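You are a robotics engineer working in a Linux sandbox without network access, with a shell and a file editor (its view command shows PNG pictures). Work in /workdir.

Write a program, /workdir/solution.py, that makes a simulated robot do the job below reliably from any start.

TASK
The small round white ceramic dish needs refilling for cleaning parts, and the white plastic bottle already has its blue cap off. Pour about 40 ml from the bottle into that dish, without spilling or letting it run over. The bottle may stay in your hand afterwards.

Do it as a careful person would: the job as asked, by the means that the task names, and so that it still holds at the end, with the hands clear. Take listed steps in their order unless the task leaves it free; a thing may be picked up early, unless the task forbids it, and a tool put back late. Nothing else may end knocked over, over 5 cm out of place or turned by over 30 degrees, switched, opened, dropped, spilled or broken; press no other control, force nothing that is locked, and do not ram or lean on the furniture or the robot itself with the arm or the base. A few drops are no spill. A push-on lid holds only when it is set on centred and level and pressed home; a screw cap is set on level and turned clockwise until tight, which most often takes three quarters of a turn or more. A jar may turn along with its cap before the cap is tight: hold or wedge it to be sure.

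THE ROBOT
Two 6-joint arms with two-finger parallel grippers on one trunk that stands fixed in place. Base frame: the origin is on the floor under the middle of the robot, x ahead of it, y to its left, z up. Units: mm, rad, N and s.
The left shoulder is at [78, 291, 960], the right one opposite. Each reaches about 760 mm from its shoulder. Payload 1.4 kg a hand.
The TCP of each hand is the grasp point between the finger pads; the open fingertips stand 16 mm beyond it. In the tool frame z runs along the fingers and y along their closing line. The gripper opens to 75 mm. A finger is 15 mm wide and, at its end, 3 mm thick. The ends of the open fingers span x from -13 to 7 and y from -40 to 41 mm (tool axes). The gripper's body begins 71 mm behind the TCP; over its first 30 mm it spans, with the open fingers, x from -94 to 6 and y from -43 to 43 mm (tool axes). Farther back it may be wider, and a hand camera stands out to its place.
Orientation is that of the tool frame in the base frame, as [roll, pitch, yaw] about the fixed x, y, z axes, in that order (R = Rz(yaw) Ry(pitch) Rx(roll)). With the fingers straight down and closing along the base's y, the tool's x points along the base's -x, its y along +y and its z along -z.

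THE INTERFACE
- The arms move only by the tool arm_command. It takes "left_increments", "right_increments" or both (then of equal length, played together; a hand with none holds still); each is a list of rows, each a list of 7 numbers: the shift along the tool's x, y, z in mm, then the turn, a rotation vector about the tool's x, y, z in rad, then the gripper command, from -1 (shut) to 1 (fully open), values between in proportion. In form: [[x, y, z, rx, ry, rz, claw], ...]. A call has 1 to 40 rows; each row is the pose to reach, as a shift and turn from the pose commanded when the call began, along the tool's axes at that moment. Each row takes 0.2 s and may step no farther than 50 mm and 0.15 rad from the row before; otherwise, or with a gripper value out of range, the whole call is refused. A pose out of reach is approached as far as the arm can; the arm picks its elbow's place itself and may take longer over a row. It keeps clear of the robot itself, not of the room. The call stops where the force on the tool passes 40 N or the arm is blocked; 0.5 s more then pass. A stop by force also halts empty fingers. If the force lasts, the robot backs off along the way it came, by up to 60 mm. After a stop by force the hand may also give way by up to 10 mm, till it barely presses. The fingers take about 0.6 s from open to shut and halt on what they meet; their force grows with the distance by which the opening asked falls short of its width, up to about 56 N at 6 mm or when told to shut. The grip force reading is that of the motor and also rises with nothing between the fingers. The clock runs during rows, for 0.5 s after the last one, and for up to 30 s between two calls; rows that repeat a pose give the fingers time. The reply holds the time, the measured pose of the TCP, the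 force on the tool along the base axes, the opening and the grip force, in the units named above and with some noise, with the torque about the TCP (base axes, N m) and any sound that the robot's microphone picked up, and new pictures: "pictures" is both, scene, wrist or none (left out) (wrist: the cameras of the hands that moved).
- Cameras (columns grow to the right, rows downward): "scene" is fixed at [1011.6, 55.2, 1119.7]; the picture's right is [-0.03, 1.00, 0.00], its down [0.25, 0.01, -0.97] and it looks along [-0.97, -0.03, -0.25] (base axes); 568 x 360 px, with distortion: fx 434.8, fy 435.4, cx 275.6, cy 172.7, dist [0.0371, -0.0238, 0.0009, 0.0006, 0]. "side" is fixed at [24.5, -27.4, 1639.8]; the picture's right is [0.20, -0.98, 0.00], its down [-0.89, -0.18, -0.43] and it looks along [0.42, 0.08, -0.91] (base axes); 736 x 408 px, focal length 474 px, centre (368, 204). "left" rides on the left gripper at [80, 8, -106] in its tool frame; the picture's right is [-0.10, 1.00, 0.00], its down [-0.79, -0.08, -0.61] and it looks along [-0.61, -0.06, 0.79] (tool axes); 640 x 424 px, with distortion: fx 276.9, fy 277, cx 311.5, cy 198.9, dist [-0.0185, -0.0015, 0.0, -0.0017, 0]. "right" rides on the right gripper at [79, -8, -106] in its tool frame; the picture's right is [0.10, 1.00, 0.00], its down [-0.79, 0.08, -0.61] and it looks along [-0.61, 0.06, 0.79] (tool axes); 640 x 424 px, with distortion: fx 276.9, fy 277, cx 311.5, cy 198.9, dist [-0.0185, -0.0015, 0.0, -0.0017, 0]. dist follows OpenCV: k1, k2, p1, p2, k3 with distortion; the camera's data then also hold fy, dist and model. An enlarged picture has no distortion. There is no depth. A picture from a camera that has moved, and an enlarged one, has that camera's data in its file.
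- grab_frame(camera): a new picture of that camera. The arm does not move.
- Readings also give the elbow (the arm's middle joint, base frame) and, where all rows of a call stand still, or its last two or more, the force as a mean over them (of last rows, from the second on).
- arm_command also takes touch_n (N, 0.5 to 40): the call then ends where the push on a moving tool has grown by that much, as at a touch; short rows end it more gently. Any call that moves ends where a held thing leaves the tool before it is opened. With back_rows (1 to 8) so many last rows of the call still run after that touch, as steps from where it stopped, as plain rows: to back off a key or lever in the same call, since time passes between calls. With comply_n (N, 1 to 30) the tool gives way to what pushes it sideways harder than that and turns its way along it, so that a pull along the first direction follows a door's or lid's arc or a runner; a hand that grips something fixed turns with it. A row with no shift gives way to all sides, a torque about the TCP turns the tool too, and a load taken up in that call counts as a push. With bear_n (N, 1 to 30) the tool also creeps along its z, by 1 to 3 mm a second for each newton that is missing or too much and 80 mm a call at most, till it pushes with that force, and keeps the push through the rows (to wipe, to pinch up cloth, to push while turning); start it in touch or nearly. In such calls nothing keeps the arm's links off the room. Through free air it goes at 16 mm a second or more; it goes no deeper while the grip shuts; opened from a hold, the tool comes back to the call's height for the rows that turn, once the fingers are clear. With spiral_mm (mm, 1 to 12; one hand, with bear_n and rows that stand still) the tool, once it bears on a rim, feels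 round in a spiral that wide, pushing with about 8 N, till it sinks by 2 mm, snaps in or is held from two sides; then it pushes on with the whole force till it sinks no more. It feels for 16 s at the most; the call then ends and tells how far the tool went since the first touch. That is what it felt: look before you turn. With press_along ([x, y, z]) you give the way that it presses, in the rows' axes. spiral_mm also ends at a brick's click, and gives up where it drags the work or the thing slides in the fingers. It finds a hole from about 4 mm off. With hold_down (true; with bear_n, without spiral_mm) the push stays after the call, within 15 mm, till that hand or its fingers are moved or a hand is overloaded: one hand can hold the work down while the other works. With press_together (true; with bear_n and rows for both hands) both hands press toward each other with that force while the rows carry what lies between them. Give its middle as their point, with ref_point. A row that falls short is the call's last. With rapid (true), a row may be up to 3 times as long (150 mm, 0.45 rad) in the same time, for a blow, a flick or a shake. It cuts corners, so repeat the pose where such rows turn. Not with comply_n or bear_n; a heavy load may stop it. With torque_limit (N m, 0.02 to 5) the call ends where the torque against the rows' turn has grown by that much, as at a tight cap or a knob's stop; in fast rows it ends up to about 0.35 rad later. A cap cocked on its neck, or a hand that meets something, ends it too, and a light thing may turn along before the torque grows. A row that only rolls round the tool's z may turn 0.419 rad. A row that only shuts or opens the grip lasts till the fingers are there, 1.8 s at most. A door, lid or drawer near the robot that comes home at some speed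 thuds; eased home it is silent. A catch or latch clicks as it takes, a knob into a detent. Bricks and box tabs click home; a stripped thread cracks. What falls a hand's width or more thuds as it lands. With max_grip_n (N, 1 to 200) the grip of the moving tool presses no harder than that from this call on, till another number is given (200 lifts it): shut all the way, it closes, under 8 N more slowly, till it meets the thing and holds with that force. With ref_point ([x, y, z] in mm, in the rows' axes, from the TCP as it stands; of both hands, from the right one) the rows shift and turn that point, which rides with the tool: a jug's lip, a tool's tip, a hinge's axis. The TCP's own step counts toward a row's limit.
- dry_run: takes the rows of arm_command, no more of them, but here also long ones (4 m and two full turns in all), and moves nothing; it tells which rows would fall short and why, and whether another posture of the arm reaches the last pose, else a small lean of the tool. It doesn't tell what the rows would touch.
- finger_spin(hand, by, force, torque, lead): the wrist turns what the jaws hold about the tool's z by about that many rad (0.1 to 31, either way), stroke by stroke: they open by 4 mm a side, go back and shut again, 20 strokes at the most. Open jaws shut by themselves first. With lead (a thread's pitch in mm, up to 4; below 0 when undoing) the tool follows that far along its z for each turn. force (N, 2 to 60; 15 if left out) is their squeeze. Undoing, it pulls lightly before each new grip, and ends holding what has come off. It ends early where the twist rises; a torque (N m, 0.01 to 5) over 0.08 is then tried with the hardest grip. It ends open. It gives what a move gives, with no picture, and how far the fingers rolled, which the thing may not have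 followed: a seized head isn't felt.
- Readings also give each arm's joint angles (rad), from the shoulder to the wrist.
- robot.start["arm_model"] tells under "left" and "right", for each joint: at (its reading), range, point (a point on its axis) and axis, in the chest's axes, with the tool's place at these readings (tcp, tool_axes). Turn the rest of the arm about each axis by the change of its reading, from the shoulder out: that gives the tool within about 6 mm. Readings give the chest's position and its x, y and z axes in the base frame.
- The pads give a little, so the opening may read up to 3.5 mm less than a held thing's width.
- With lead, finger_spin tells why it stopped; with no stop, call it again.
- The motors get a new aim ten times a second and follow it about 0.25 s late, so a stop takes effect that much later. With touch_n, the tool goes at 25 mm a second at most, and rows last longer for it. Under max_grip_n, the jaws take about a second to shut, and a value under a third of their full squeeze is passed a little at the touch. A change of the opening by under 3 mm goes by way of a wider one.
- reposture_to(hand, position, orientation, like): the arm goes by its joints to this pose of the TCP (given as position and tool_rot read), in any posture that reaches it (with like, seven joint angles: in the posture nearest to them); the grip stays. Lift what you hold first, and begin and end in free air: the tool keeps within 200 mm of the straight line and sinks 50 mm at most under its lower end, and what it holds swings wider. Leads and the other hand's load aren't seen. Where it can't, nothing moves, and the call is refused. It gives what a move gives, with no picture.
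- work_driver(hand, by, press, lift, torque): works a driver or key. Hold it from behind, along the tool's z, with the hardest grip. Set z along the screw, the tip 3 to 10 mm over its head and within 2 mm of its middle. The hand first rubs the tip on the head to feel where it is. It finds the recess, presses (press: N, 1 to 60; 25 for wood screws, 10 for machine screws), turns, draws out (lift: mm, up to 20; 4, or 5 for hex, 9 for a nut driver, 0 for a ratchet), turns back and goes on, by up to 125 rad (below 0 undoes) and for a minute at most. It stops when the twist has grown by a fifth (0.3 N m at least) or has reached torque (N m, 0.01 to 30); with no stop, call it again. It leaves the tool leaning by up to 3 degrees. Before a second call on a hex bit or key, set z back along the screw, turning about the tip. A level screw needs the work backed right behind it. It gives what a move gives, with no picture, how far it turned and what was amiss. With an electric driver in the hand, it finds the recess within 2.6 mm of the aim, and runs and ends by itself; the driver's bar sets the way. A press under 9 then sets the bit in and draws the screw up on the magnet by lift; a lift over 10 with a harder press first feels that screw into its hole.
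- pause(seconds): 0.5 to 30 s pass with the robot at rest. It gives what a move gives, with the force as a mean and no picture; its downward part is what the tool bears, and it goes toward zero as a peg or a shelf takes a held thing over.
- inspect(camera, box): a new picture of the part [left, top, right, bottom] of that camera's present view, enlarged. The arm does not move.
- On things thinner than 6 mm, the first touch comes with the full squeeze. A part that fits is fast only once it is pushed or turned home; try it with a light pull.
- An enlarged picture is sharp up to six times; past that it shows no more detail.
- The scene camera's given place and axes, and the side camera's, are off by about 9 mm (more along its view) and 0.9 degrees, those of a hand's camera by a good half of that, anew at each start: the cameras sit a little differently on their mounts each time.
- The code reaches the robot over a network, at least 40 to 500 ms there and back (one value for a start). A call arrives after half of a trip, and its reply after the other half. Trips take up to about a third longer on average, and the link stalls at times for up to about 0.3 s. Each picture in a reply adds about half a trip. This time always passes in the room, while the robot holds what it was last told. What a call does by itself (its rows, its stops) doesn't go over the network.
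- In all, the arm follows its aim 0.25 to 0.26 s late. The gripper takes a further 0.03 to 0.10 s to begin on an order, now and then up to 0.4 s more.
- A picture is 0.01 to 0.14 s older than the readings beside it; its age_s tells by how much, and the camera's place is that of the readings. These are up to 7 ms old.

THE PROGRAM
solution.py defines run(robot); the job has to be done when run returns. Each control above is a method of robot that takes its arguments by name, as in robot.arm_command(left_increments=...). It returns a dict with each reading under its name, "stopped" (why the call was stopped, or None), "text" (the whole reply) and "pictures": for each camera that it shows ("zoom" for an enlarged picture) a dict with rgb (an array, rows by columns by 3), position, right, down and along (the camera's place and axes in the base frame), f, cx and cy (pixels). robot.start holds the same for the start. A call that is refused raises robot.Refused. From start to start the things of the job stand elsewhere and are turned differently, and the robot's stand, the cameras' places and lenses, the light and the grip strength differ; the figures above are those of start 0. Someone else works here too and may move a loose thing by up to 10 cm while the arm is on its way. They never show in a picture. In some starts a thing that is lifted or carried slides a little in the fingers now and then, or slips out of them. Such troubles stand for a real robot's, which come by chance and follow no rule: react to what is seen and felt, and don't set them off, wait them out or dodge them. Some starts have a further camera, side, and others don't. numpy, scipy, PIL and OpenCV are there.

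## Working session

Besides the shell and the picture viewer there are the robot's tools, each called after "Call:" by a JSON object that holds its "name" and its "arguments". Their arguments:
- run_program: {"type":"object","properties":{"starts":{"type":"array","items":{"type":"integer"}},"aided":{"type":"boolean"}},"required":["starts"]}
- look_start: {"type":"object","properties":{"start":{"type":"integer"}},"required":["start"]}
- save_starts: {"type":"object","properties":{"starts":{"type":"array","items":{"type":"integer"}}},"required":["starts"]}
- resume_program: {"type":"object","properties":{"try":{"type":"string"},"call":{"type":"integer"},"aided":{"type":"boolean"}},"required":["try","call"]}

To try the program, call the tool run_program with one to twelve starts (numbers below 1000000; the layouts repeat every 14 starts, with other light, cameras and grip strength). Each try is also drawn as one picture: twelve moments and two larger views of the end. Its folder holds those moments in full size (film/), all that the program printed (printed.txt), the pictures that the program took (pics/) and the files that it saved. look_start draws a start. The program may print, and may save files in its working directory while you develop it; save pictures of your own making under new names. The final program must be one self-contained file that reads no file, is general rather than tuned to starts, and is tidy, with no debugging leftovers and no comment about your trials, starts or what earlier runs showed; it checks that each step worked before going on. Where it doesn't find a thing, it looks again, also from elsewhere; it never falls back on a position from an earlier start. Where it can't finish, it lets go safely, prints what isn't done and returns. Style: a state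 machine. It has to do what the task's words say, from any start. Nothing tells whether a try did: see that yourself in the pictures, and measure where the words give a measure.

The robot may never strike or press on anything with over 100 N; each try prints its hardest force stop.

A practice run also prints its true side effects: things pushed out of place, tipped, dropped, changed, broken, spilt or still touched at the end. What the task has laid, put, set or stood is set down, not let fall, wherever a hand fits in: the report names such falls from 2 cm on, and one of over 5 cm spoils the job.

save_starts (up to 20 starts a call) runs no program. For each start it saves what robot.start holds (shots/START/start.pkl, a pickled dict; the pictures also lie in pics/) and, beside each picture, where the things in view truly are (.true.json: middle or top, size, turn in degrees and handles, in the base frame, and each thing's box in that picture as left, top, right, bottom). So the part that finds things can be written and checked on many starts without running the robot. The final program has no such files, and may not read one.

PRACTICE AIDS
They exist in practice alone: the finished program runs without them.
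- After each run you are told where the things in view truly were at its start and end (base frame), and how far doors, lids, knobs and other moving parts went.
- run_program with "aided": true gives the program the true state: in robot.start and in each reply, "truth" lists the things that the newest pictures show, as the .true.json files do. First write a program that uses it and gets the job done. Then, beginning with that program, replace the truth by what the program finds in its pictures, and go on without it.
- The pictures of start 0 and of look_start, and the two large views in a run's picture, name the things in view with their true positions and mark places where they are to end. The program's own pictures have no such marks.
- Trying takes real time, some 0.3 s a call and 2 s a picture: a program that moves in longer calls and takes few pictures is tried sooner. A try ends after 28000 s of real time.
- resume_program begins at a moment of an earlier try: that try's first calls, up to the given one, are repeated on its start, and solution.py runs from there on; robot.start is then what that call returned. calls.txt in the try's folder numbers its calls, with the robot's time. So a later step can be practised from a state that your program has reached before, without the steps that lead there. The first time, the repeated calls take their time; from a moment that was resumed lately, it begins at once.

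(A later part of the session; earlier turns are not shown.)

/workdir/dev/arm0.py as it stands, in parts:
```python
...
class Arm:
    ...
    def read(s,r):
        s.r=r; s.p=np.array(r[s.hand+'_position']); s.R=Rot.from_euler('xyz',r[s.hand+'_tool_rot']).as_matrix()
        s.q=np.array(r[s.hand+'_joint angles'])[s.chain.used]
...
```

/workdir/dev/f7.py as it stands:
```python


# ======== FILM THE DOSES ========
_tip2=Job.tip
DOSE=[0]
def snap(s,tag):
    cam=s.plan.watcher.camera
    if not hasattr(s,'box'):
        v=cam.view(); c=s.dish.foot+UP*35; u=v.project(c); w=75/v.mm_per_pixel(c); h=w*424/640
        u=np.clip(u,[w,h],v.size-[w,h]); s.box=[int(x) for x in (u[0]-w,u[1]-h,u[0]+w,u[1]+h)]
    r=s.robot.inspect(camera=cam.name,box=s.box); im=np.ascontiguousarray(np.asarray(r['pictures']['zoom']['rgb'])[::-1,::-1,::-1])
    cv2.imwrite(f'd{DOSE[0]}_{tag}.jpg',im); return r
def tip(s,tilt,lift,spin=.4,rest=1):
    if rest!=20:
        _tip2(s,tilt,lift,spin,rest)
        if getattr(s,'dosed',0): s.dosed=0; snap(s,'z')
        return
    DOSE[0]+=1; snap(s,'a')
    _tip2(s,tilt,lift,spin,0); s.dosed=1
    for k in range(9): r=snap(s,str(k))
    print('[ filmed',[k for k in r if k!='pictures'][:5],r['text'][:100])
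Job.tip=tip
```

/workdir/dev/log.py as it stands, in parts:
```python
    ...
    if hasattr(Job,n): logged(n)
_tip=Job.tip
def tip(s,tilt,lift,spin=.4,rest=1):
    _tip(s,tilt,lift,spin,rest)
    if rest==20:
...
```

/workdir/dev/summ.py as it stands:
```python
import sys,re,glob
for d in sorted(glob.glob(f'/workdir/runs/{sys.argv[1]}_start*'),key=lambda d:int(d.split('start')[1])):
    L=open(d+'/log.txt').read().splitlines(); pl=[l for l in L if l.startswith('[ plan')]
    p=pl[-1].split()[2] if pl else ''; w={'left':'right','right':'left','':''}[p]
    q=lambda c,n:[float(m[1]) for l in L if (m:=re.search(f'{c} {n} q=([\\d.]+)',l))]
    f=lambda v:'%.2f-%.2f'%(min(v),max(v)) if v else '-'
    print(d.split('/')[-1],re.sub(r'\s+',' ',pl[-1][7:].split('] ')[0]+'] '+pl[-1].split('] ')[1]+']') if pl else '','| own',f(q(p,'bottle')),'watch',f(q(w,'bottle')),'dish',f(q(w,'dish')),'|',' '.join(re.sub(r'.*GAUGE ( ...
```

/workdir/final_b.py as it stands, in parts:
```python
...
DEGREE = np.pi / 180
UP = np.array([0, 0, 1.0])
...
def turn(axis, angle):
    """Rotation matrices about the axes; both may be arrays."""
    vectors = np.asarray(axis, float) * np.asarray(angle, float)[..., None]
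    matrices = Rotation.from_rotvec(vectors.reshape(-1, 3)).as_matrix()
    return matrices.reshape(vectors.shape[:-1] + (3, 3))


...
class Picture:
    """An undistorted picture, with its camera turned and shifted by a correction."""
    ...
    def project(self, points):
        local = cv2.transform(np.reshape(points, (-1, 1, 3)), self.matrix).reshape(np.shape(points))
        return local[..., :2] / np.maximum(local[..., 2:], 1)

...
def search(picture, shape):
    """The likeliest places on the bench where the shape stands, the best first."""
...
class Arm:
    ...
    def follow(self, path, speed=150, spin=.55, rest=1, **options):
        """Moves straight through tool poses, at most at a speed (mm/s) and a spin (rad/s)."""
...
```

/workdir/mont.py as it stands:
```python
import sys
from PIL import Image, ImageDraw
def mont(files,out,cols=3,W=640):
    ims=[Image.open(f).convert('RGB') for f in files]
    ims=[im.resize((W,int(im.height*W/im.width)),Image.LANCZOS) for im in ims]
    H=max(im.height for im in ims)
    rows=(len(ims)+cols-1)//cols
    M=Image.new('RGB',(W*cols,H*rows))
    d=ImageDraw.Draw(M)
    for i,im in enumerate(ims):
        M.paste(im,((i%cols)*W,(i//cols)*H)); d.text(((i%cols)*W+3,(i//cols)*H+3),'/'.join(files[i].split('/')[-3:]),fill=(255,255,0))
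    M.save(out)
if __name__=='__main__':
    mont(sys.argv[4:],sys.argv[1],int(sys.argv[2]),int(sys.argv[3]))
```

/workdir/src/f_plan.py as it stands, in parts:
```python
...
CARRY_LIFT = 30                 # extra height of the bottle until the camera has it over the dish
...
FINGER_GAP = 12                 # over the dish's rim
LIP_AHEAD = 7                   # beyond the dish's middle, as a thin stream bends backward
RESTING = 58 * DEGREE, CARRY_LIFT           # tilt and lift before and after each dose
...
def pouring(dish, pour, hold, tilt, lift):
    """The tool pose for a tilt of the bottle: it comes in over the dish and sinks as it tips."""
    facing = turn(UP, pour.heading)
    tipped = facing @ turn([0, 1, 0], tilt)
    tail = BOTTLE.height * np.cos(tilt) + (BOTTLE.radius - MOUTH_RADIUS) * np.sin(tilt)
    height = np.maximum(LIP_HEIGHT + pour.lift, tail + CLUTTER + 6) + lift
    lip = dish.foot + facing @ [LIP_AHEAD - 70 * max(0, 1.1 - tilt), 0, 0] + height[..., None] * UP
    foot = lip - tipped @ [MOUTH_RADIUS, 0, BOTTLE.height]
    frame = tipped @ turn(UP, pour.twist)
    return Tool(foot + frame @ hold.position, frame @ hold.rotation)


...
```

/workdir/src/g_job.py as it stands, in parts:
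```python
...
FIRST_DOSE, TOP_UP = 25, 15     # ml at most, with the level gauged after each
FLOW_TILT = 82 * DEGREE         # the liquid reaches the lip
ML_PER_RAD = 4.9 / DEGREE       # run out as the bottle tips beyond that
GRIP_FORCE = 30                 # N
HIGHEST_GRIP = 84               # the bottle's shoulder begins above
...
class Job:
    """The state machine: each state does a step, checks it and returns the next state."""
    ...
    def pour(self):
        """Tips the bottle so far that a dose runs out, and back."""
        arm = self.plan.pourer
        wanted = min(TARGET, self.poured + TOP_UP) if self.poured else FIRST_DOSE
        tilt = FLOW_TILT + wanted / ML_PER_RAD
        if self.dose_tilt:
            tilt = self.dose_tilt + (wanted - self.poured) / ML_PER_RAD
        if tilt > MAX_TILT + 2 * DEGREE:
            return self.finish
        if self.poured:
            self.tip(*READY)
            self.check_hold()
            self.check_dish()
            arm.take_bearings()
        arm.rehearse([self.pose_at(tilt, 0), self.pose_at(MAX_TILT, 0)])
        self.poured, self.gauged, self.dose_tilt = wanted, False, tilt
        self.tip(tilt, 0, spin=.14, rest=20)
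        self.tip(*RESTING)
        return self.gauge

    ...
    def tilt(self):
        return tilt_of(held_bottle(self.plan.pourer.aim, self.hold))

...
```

Call:
{"name": "run_program", "arguments": {"starts": [2007,2011,2015]}}

```text
start 2007: the program ran to its end; ended at 100 s after 110 calls; force stops 0; side effects: none; picture: runs/035_start2007/film.png
truly, at the start (base frame, mm): alcohol bottle middle [318.0, 108.0, 841.0], turned -60.0 degrees; cleaning dish middle [429.0, -127.0, 794.0], turned -127.0 degrees; alcohol bottle cap middle [400.0, 220.0, 787.0], turned 90.0 degrees; capacitor middle [621.0, -151.0, 790.0], turned -170.0 degrees; orange left-turning propeller middle [626.0, 100.0, 783.0], turned -171.0 degrees; orange right-turning propeller middle [611.0, -42.0, 783.0], turned -134.0 degrees; spare battery connector middle [663.0, -153.0, 784.0], turned 131.0 degrees; battery lead middle [676.0, -211.0, 790.0]
truly, at the end (base frame, mm): alcohol bottle middle [354.0, -102.0, 890.0], turned -118.0 degrees; cleaning dish middle [429.0, -127.0, 794.0], turned -127.0 degrees; orange right-turning propeller middle [611.0, -42.0, 783.0], turned -134.0 degrees; capacitor middle [621.0, -151.0, 790.0], turned -170.0 degrees; orange left-turning propeller middle [626.0, 100.0, 783.0], turned -171.0 degrees; spare battery connector middle [663.0, -153.0, 784.0], turned 131.0 degrees; green left-turning propeller middle [715.0, 9.0, 783.0], turned 152.0 degrees; purple battery plug middle [689.0, -151.0, 784.0], turned 96.0 degrees; purple standoff middle [705.0, -154.0, 783.0], turned 90.0 degrees; battery lead middle [676.0, -211.0, 790.0]; battery lead middle [684.0, -211.0, 790.0]; alcohol bottle cap middle [400.0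, 220.0, 787.0], turned 90.0 degrees; green right-turning propeller middle [797.0, -87.0, 783.0], turned 115.0 degrees; purple flight battery middle [670.0, -295.0, 795.0], turned -92.0 degrees; drone transmitter middle [843.0, 80.0, 799.0], turned 93.0 degrees; battery checker middle [795.0, -218.0, 793.0], turned 90.0 degrees
truly, parts that move: transmitter model wheel turns from 0 (shut) to 360 (open) degrees: -0 at the start, -0 to -0 on the way, -0 at the end; beeper switch turns from -16 (shut) to 16 (open) degrees: -16 at the start, -16 to -16 on the way, -16 at the end
Done: the dish holds about 41 ml.

start 2011: the program ran to its end; ended at 93 s after 89 calls; force stops 0; side effects: none; picture: runs/035_start2011/film.png
truly, at the start (base frame, mm): alcohol bottle middle [437.0, -72.0, 841.0], turned 93.0 degrees; cleaning dish middle [420.0, -224.0, 794.0], turned 159.0 degrees; alcohol bottle cap middle [400.0, 120.0, 787.0], turned 90.0 degrees; capacitor middle [621.0, -251.0, 790.0], turned -170.0 degrees; orange right-turning propeller middle [611.0, -142.0, 783.0], turned -134.0 degrees; spare battery connector middle [663.0, -253.0, 784.0], turned 131.0 degrees; battery lead middle [676.0, -311.0, 790.0]
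truly, at the end (base frame, mm): alcohol bottle middle [351.0, -189.0, 875.0], turned 52.0 degrees; cleaning dish middle [420.0, -224.0, 794.0], turned 159.0 degrees; orange right-turning propeller middle [611.0, -142.0, 783.0], turned -134.0 degrees; orange left-turning propeller middle [626.0, 0.0, 783.0], turned -171.0 degrees; capacitor middle [621.0, -251.0, 790.0], turned -170.0 degrees; alcohol bottle cap middle [400.0, 120.0, 787.0], turned 90.0 degrees; green left-turning propeller middle [715.0, -92.0, 783.0], turned 152.0 degrees; spare battery connector middle [663.0, -253.0, 784.0], turned 131.0 degrees; purple battery plug middle [689.0, -251.0, 784.0], turned 96.0 degrees; transmitter model wheel middle [828.0, -22.0, 847.0], turned to -0.0 degrees (shut 0.0, open 360.0); purple standoff middle [705.0, -254.0, 783.0], turned 90.0 degrees; battery lead middle [676.0, -311.0, 790.0]; battery lead middle [683.0, -311.0, 790.0]; transmitter select key middle [846.0, -21.0, 835.0], slid to -0.0 (shut 0.0, open 1.0); white parts tray middle [776.0, 124.0, 797.0], turned 92.0 degrees; transmitter back key middle [858.0, -20.0, 829.0], slid to -0.0 (shut 0.0, open 1.0)
truly, parts that move: transmitter model wheel turns from 0 (shut) to 360 (open) degrees: -0 at the start, -0 to -0 on the way, -0 at the end; transmitter select key slides from 0 (shut) to 1 (open) mm: -0 at the start, -0 to -0 on the way, -0 at the end; transmitter back key slides from 0 (shut) to 1 (open) mm: -0 at the start, -0 to -0 on the way, -0 at the end; arm switch turns from -16 (shut) to 16 (open) degrees: -16 at the start, -16 to -16 on the way, -16 at the end; beeper switch turns from -16 (shut) to 16 (open) degrees: -16 at the start, -16 to -16 on the way, -16 at the end
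Done: the dish holds about 39 ml.

start 2015: the program ran to its end; ended at 101 s after 87 calls; force stops 0; side effects: none; picture: runs/035_start2015/film.png
truly, at the start (base frame, mm): alcohol bottle middle [429.0, 76.0, 841.0], turned -42.0 degrees; cleaning dish middle [421.0, -194.0, 794.0], turned -158.0 degrees; alcohol bottle cap middle [400.0, 170.0, 787.0], turned 90.0 degrees; capacitor middle [621.0, -201.0, 790.0], turned -170.0 degrees; orange right-turning propeller middle [611.0, -92.0, 783.0], turned -134.0 degrees; spare battery connector middle [663.0, -203.0, 784.0], turned 131.0 degrees
truly, at the end (base frame, mm): alcohol bottle middle [490.0, -150.0, 886.0], turned -108.0 degrees; cleaning dish middle [421.0, -194.0, 794.0], turned -158.0 degrees; capacitor middle [621.0, -201.0, 790.0], turned -170.0 degrees; orange right-turning propeller middle [611.0, -92.0, 783.0], turned -134.0 degrees; battery lead middle [676.0, -261.0, 790.0]; spare battery connector middle [663.0, -203.0, 784.0], turned 131.0 degrees; battery lead middle [683.0, -261.0, 790.0]; purple flight battery middle [670.0, -345.0, 795.0], turned -92.0 degrees; purple battery plug middle [689.0, -201.0, 784.0], turned 96.0 degrees; purple standoff middle [705.0, -204.0, 783.0], turned 90.0 degrees; orange left-turning propeller middle [626.0, 50.0, 783.0], turned -171.0 degrees; battery charger plug middle [602.0, -510.0, 828.0], turned 90.0 degrees; green left-turning propeller middle [715.0, -42.0, 783.0], turned 152.0 degrees; charger start key middle [770.0, -365.0, 828.0], slid to -0.0 (shut 0.0, open 2.0); battery checker middle [795.0, -268.0, 793.0], turned 90.0 degrees; battery charger cord middle [685.0, -488.0, 802.0]
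truly, parts that move: charger start key slides from 0 (shut) to 2 (open) mm: -0 at the start, -0 to -0 on the way, -0 at the end
Done: the dish holds about 39 ml.
```

```bash
cd /workdir; tail -32 runs/035_start2015/calls.txt | head -30 | tr '\n' ';'; python3 - <<'E'
import glob,sys
sys.path.insert(0,'.')
from mont import mont
F=[]
for d,n in [('035_start2015',1),('035_start2015',2),('035_start2007',1),('035_start2007',2),('035_start2011',1),('035_start2011',2)]:
    F+=[f'runs/{d}/d{n}_{t}.jpg' for t in '0138z']
mont(F,'/tmp/a.png',5,360)
E
```

```text
56 69.2 s inspect;57 69.5 s inspect;58 69.8 s inspect;59 70.1 s inspect;60 70.4 s inspect;61 73.4 s arm_command;62 73.6 s inspect;63 77.5 s pause;64 77.7 s grab_frame;65 78.0 s inspect;66 80.3 s arm_command;67 80.5 s grab_frame;68 81.1 s grab_frame;69 81.4 s inspect;70 82.1 s dry_run;71 82.3 s inspect;72 85.5 s arm_command;73 85.7 s inspect;74 86.0 s inspect;75 86.3 s inspect;76 86.7 s inspect;77 87.0 s inspect;78 87.3 s inspect;79 87.6 s inspect;80 87.9 s inspect;81 88.2 s inspect;82 91.4 s arm_command;83 91.6 s inspect;84 95.4 s pause;85 95.6 s grab_frame;
```

View /tmp/a.png

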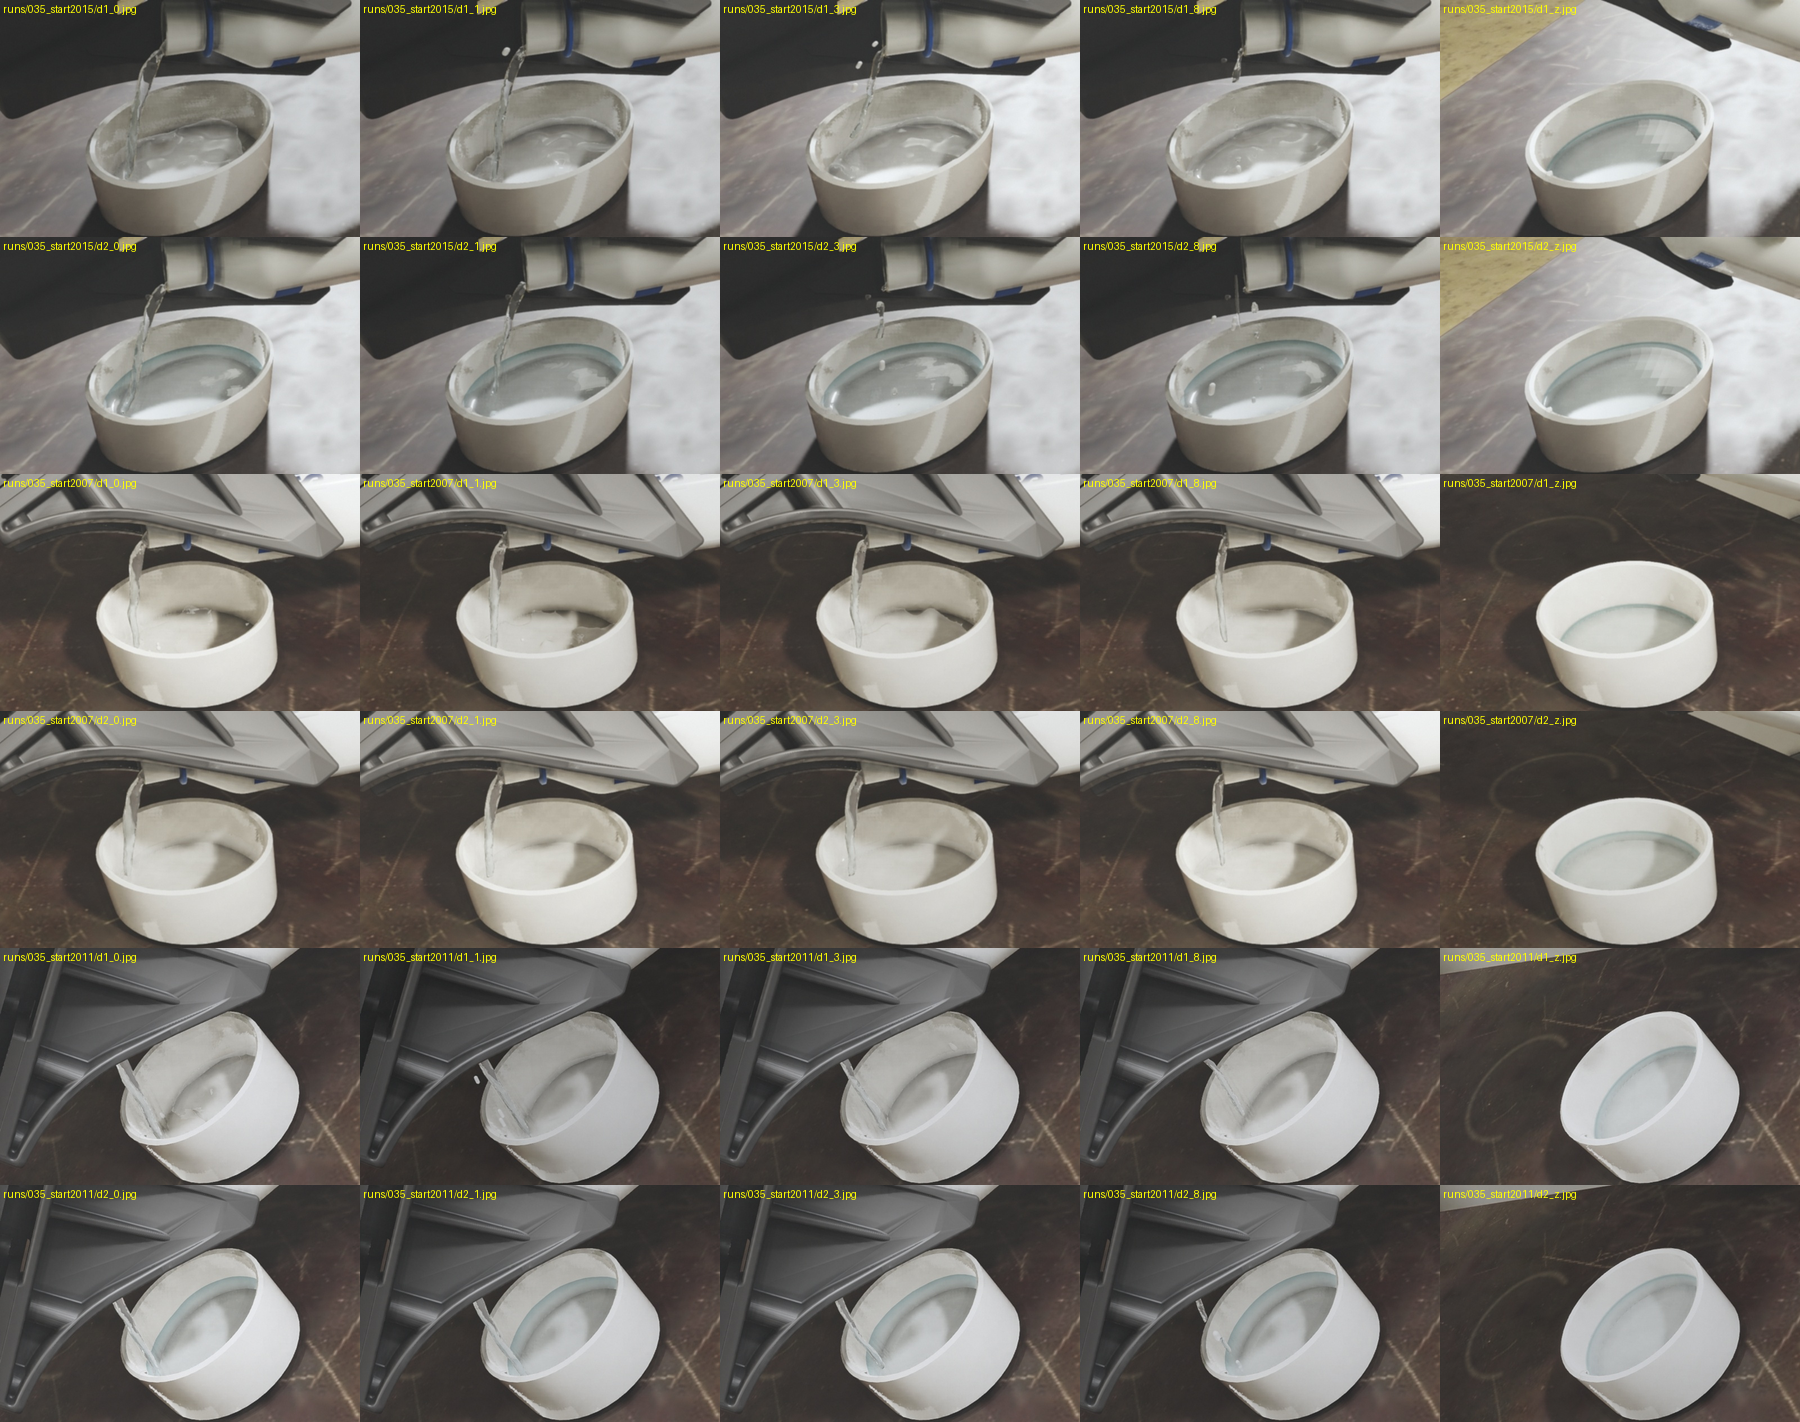

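```bash
cd /workdir; python3 - <<'E'
def sub(path,old,new):
    s=open(path).read(); assert s.count(old)==1,(path,old,s.count(old)); open(path,'w').write(s.replace(old,new))
sub('src/f_plan.py',"LIP_AHEAD = 7                   # beyond the dish's middle, as a thin stream bends backward","LIP_BACK = 5                    # short of the dish's middle, as the stream arcs forward")
sub('src/f_plan.py',"lip = dish.foot + facing @ [LIP_AHEAD - 70 * max(0, 1.1 - tilt), 0, 0] + height[..., None] * UP","lip = dish.foot - facing @ [LIP_BACK + 58 * max(0, 1.1 - tilt), 0, 0] + height[..., None] * UP")
sub('dev/f7.py',"im=np.ascontiguousarray(np.asarray(r['pictures']['zoom']['rgb'])[::-1,::-1,::-1])\n",
"""P=Picture(r['pictures']['zoom'],cam.turned,cam.shifted); im=np.ascontiguousarray(P.rgb.astype(np.uint8)[...,::-1])
    fw=turn(UP,s.plan.pour.heading)[:,0]
    for x,h in [(0,h) for h in range(10,70,6)]+[(x,28) for x in range(-30,31,10)]:
        cv2.circle(im,tuple(int(v) for v in P.project(s.dish.foot+fw*x+UP*h)),3,(0,0,255),-1)
    im=np.ascontiguousarray(im[::-1,::-1])
""")
E
grep -n "LIP_" src/*.py; ./build.sh dev/log.py dev/f7.py
```

```text
src/f_plan.py:7:LIP_HEIGHT = 52                 # over the bench, while pouring
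src/f_plan.py:9:LIP_BACK = 5                    # short of the dish's middle, as the stream arcs forward
src/f_plan.py:54:    height = np.maximum(LIP_HEIGHT + pour.lift, tail + CLUTTER + 6) + lift
src/f_plan.py:55:    lip = dish.foot - facing @ [LIP_BACK + 58 * max(0, 1.1 - tilt), 0, 0] + height[..., None] * UP
1211 solution.py
```

Call:
{"name": "run_program", "arguments": {"starts": [2015,2007,1000,2012]}}

```text
start 2015: the program ran to its end; ended at 123 s after 108 calls; force stops 0; side effects: none; picture: runs/036_start2015/film.png
truly, at the start (base frame, mm): alcohol bottle middle [429.0, 76.0, 841.0], turned -42.0 degrees; cleaning dish middle [421.0, -194.0, 794.0], turned -158.0 degrees; alcohol bottle cap middle [400.0, 170.0, 787.0], turned 90.0 degrees; capacitor middle [621.0, -201.0, 790.0], turned -170.0 degrees; orange right-turning propeller middle [611.0, -92.0, 783.0], turned -134.0 degrees; spare battery connector middle [663.0, -203.0, 784.0], turned 131.0 degrees
truly, at the end (base frame, mm): alcohol bottle middle [350.0, -163.0, 870.0], turned -81.0 degrees; cleaning dish middle [421.0, -194.0, 794.0], turned -158.0 degrees; orange right-turning propeller middle [611.0, -92.0, 783.0], turned -134.0 degrees; orange left-turning propeller middle [626.0, 50.0, 783.0], turned -171.0 degrees; capacitor middle [621.0, -201.0, 790.0], turned -170.0 degrees; green left-turning propeller middle [715.0, -42.0, 783.0], turned 152.0 degrees; alcohol bottle cap middle [400.0, 170.0, 787.0], turned 90.0 degrees; spare battery connector middle [663.0, -203.0, 784.0], turned 131.0 degrees; purple battery plug middle [689.0, -201.0, 784.0], turned 96.0 degrees; purple standoff middle [705.0, -204.0, 783.0], turned 90.0 degrees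; battery lead middle [676.0, -261.0, 790.0]; battery lead middle [683.0, -261.0, 790.0]; purple flight battery middle [670.0, -345.0, 795.0], turned -92.0 degrees; green right-turning propeller middle [797.0, -137.0, 783.0], turned 115.0 degrees; drone transmitter middle [844.0, 29.0, 799.0], turned 93.0 degrees; white parts tray middle [776.0, 174.0, 797.0], turned 92.0 degrees
truly, parts that move: transmitter model wheel turns from 0 (shut) to 360 (open) degrees: -0 at the start, -0 to -0 on the way, -0 at the end; arm switch turns from -16 (shut) to 16 (open) degrees: -16 at the start, -16 to -16 on the way, -16 at the end; beeper switch turns from -16 (shut) to 16 (open) degrees: -16 at the start, -16 to -16 on the way, -16 at the end
Done: the dish holds about 40 ml.

start 2007: the program ran to its end; ended at 103 s after 110 calls; force stops 0; side effects: none; picture: runs/036_start2007/film.png
truly, at the start (base frame, mm): alcohol bottle middle [318.0, 108.0, 841.0], turned -60.0 degrees; cleaning dish middle [429.0, -127.0, 794.0], turned -127.0 degrees; alcohol bottle cap middle [400.0, 220.0, 787.0], turned 90.0 degrees; capacitor middle [621.0, -151.0, 790.0], turned -170.0 degrees; orange left-turning propeller middle [626.0, 100.0, 783.0], turned -171.0 degrees; orange right-turning propeller middle [611.0, -42.0, 783.0], turned -134.0 degrees; spare battery connector middle [663.0, -153.0, 784.0], turned 131.0 degrees; battery lead middle [676.0, -211.0, 790.0]
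truly, at the end (base frame, mm): alcohol bottle middle [354.0, -104.0, 888.0], turned -118.0 degrees; cleaning dish middle [429.0, -127.0, 794.0], turned -127.0 degrees; orange right-turning propeller middle [611.0, -42.0, 783.0], turned -134.0 degrees; orange left-turning propeller middle [626.0, 100.0, 783.0], turned -171.0 degrees; capacitor middle [621.0, -151.0, 790.0], turned -170.0 degrees; alcohol bottle cap middle [400.0, 220.0, 787.0], turned 90.0 degrees; green left-turning propeller middle [715.0, 9.0, 783.0], turned 152.0 degrees; spare battery connector middle [663.0, -153.0, 784.0], turned 131.0 degrees; purple battery plug middle [689.0, -151.0, 784.0], turned 96.0 degrees; purple standoff middle [705.0, -154.0, 783.0], turned 90.0 degrees; battery lead middle [676.0, -211.0, 790.0]; battery lead middle [684.0, -211.0, 790.0]; green right-turning propeller middle [797.0, -87.0, 783.0], turned 115.0 degrees; white parts tray middle [776.0, 224.0, 797.0], turned 92.0 degrees; drone transmitter middle [843.0, 80.0, 799.0], turned 93.0 degrees; purple flight battery middle [670.0, -295.0, 795.0], turned -92.0 degrees
truly, parts that move: transmitter model wheel turns from 0 (shut) to 360 (open) degrees: -0 at the start, -0 to -0 on the way, -0 at the end; beeper switch turns from -16 (shut) to 16 (open) degrees: -16 at the start, -16 to -16 on the way, -16 at the end
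Done: the dish holds about 42 ml.

start 1000: the program ran to its end; ended at 104 s after 92 calls; force stops 0; side effects: none; picture: runs/036_start1000/film.png
truly, at the start (base frame, mm): alcohol bottle middle [692.0, -28.0, 841.0], turned -62.0 degrees; cleaning dish middle [605.0, 30.0, 794.0], turned 166.0 degrees
truly, at the end (base frame, mm): alcohol bottle middle [642.0, -30.0, 892.0], turned -26.0 degrees; cleaning dish middle [605.0, 30.0, 794.0], turned 166.0 degrees; alcohol bottle cap middle [650.0, 220.0, 787.0], turned 90.0 degrees; orange right-turning propeller middle [861.0, -42.0, 783.0], turned -134.0 degrees; capacitor middle [871.0, -151.0, 790.0], turned -170.0 degrees; orange left-turning propeller middle [876.0, 100.0, 783.0], turned -171.0 degrees; green left-turning propeller middle [965.0, 9.0, 783.0], turned 152.0 degrees; battery lead middle [926.0, -211.0, 790.0]; battery lead middle [934.0, -211.0, 790.0]; purple flight battery middle [920.0, -295.0, 795.0], turned -92.0 degrees; white parts tray middle [1026.0, 224.0, 797.0], turned 92.0 degrees; green right-turning propeller middle [1047.0, -87.0, 783.0], turned 115.0 degrees; arm switch middle [1074.0, 21.0, 854.0], turned to -16.0 degrees (shut -16.0, open 16.0); transmitter model wheel middle [1077.0, 79.0, 847.0], turned to -0.0 degrees (shut 0.0, open 360.0)
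truly, parts that move: transmitter model wheel turns from 0 (shut) to 360 (open) degrees: -0 at the start, -0 to -0 on the way, -0 at the end; arm switch turns from -16 (shut) to 16 (open) degrees: -16 at the start, -16 to -16 on the way, -16 at the end
Done: the dish holds about 40 ml.

start 2012: the program ran to its end; ended at 134 s after 89 calls; force stops 0; side effects: none; picture: runs/036_start2012/film.png
truly, at the start (base frame, mm): alcohol bottle middle [512.0, 82.0, 841.0], turned 130.0 degrees; cleaning dish middle [483.0, -110.0, 794.0], turned 115.0 degrees; alcohol bottle cap middle [450.0, 170.0, 787.0], turned 90.0 degrees; capacitor middle [671.0, -201.0, 790.0], turned -170.0 degrees
truly, at the end (base frame, mm): alcohol bottle middle [532.0, -54.0, 891.0], turned 73.0 degrees; cleaning dish middle [483.0, -110.0, 794.0], turned 115.0 degrees; orange right-turning propeller middle [661.0, -92.0, 783.0], turned -134.0 degrees; capacitor middle [671.0, -201.0, 790.0], turned -170.0 degrees; orange left-turning propeller middle [676.0, 50.0, 783.0], turned -171.0 degrees; spare battery connector middle [713.0, -203.0, 784.0], turned 131.0 degrees; battery lead middle [726.0, -261.0, 790.0]; battery lead middle [733.0, -261.0, 790.0]; alcohol bottle cap middle [450.0, 170.0, 787.0], turned 90.0 degrees; green left-turning propeller middle [765.0, -42.0, 783.0], turned 152.0 degrees; purple battery plug middle [739.0, -201.0, 784.0], turned 96.0 degrees; purple flight battery middle [720.0, -345.0, 795.0], turned -92.0 degrees; purple standoff middle [755.0, -204.0, 783.0], turned 90.0 degrees; battery charger plug middle [652.0, -510.0, 828.0], turned 90.0 degrees; charger start key middle [820.0, -365.0, 828.0], slid to -0.0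 (shut 0.0, open 2.0); arm switch middle [874.0, -30.0, 854.0], turned to -16.0 degrees (shut -16.0, open 16.0)
truly, parts that move: charger start key slides from 0 (shut) to 2 (open) mm: -0 at the start, -0 to -0 on the way, -0 at the end; arm switch turns from -16 (shut) to 16 (open) degrees: -16 at the start, -16 to -16 on the way, -16 at the end
Done: the dish holds about 37 ml.
```

```bash
cd /workdir; python3 dev/summ.py 036; python3 - <<'E'
import glob,sys
sys.path.insert(0,'.')
from mont import mont
F=[]
for d in ['2015','2007','1000','2012']:
    p=f'runs/036_start{d}/'
    F+=[p+'d1_0.jpg',p+'d1_8.jpg',p+'d2_0.jpg',p+'d2_8.jpg',sorted(glob.glob(p+'d?_z.jpg'))[-1]]
mont(F,'/tmp/a.png',5,380)
E
```

```text
036_start1000 right -2.06 grasp [24.4 23. ] pour [122.6 -60. ] | own 0.51-0.83 watch 0.78-0.86 dish 0.92-0.96 | 26.5(0)@87.1 40.0(0)@89.9 read
036_start2007 right -0.81 grasp [68.3 30. ] pour [-20.5 30. ] | own 0.51-0.77 watch 0.82-0.85 dish 0.82-0.88 | 16.1(0)@87.1 30.2(0)@90.2 41.6(0)@92.2 read
036_start2012 left -1.55 grasp [-26.5 30. ] pour [-134.6 50. ] | own 0.52-0.86 watch 0.82-0.83 dish 0.82-0.91 | 32.1(0)@87.1 37.2(0)@88.7 read
036_start2015 right -1.00 grasp [45.9 30. ] pour [-27.5 30. ] | own 0.59-0.84 watch 0.76-0.78 dish 0.85-0.94 | 21.7(0)@87.1 36.5(0)@90.2 40.3(0)@90.9 read
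```

View /tmp/a.png

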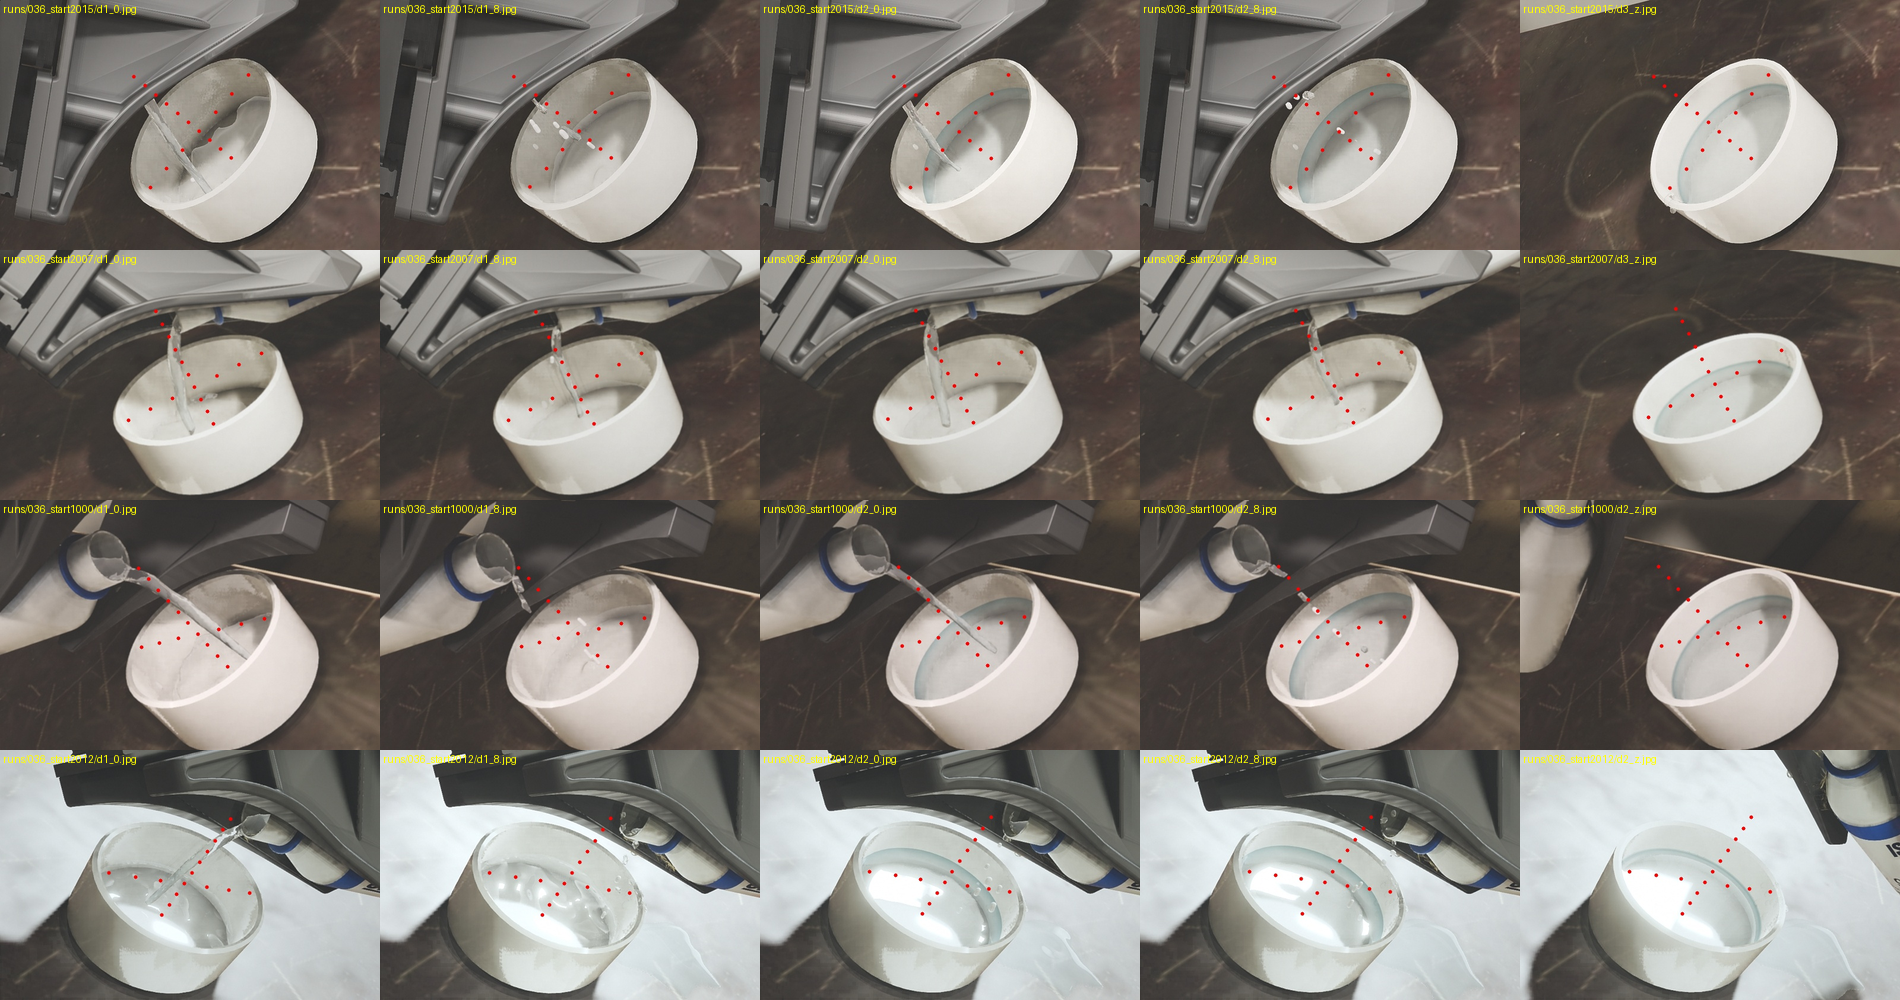

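```bash
cd /workdir; grep -A12 dry_run runs/036_start2012/calls.txt | head -13 | tr '\n' ';'; echo; grep -A12 dry_run runs/036_start2015/calls.txt | tail -13 | tr '\n' ';'; python3 - <<'E'
import glob,sys
sys.path.insert(0,'.')
from mont import mont
p='runs/036_start2012/'; q='runs/036_start2015/'
F=[p+f'd1_{t}.jpg' for t in '01235']+[q+f'd{t}.jpg' for t in ['2_z','3_0','3_3','3_8','3_z']]
mont(F,'/tmp/a.png',5,380)
E
```

```text
50 83.8 s dry_run;51 84.2 s grab_frame;52 84.9 s inspect;53 88.1 s arm_command;54 88.5 s inspect;55 89.1 s inspect;56 89.8 s inspect;57 90.4 s inspect;58 91.1 s inspect;59 91.7 s inspect;60 92.4 s inspect;61 93.1 s inspect;62 93.8 s inspect;
91 104.1 s dry_run;92 104.3 s inspect;93 107.7 s arm_command;94 107.8 s inspect;95 108.2 s inspect;96 108.5 s inspect;97 108.8 s inspect;98 109.1 s inspect;99 109.4 s inspect;100 109.8 s inspect;101 110.1 s inspect;102 110.4 s inspect;103 113.6 s arm_command;
```

View /tmp/a.png

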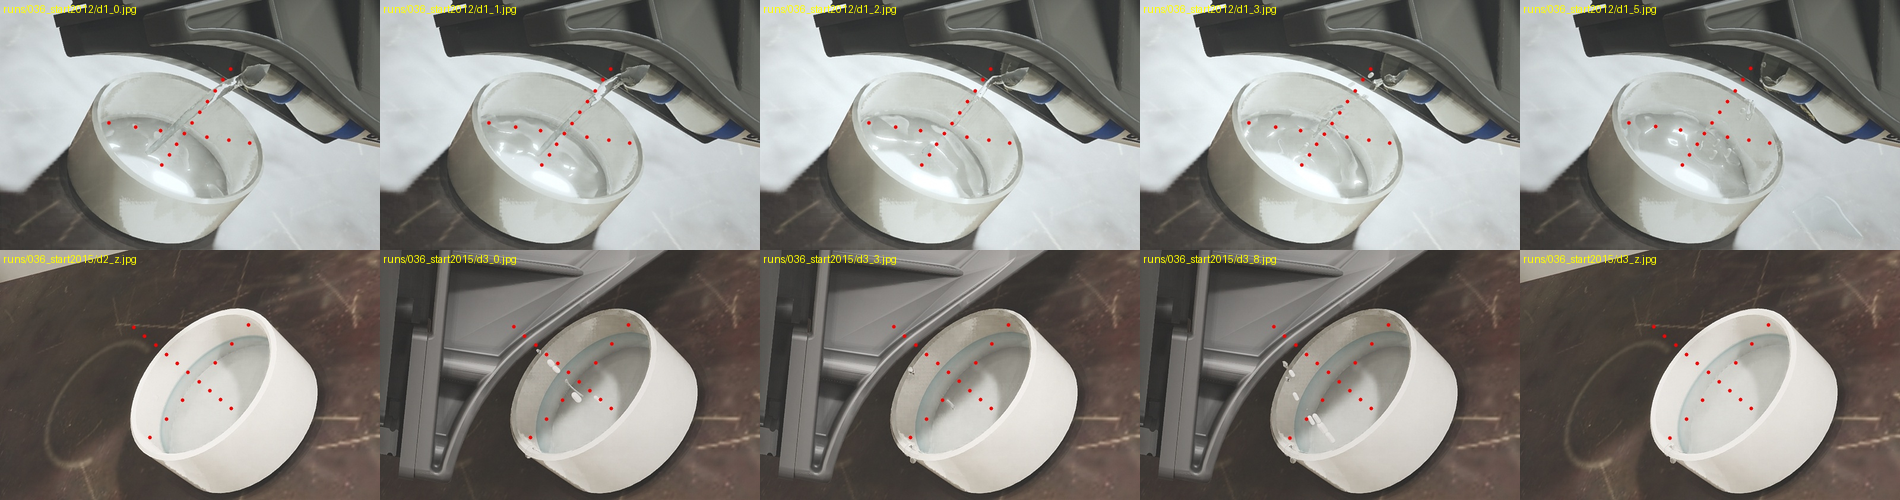

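```bash
cd /workdir; python3 - <<'E'
import re
def sub(path,old,new):
    s=open(path).read(); assert s.count(old)==1,(path,old,s.count(old)); open(path,'w').write(s.replace(old,new))
sub('src/f_plan.py',"LIP_BACK = 5 ","LIP_BACK = 3 ")
sub('src/f_plan.py',"LIP_BACK + 58 *","LIP_BACK + 60 *")
g='src/g_job.py'
sub(g,"FLOW_TILT = 82 * DEGREE         # the liquid reaches the lip","FLOW_TILT = 83.5 * DEGREE       # a stream begins to run over the lip")
sub(g,"GRIP_FORCE = 30 ","DOSE_ROWS = 5                   # for which a dose's tilt is held\nGRIP_FORCE = 30 ")
sub(g,'''        """Tips the bottle so far that a dose runs out, and back."""''','''        """Tips the bottle so far that a dose runs out, and back in the same move while the
        stream is still whole, as a trickle scatters its drops."""''')
sub(g,'''        self.tip(tilt, 0, spin=.14, rest=20)
        self.tip(*RESTING)
''','''        there = self.arc((self.tilt(), self.lift), (tilt, 0), .028)
        self.lift = CARRY_LIFT
        arm.follow(there + there[-1:] * DOSE_ROWS + self.arc((tilt, 0), RESTING), 120, .4)
''')
s=open(g).read()
m=re.search(r'    def tip\(self.*?\n\n',s,re.S)
sub(g,m[0],'''    def arc(self, start, end, step=.06):
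        """Tool poses, a step (rad) apart, from one tilt and lift to another. Any lifting comes
        first, as the hand sags when it turns back."""
        tilts, lifts = zip(start, end)
        shares = np.linspace(0, 1, 2 + int(np.ptp(tilts) / step))[1:]
        return list(map(self.pose_at, np.interp(shares, [0, 1], tilts),
                        np.interp(shares, [0, .1 if lifts[1] > lifts[0] else 1], lifts)))

    def tip(self, tilt, lift, rest=1):
        path = self.arc((self.tilt(), self.lift), (tilt, lift))
        self.lift = lift
        self.plan.pourer.follow(path, 120, .4, rest)

''')
s=open('dev/log.py').read()
m=re.search(r'_tip=Job.tip\n.*?Job.tip=tip\n',s,re.S); open('dev/log.py','w').write(s.replace(m[0],''))
E
grep -n "spin" src/g_job.py; awk 'length>100' src/*.py; ./build.sh dev/log.py
cat > dev/levels.py <<'E'
import glob,sys
sys.path.insert(0,'/workdir')
from mont import mont
D=[d for r in sys.argv[1:] for d in sorted(glob.glob(f'/workdir/runs/{r}_start*'))]
mont([sorted(glob.glob(d+'/pics/*_zoom.png'))[-1] for d in D],'/tmp/levels.png',4,400)
E
```

```text
1186 solution.py
```

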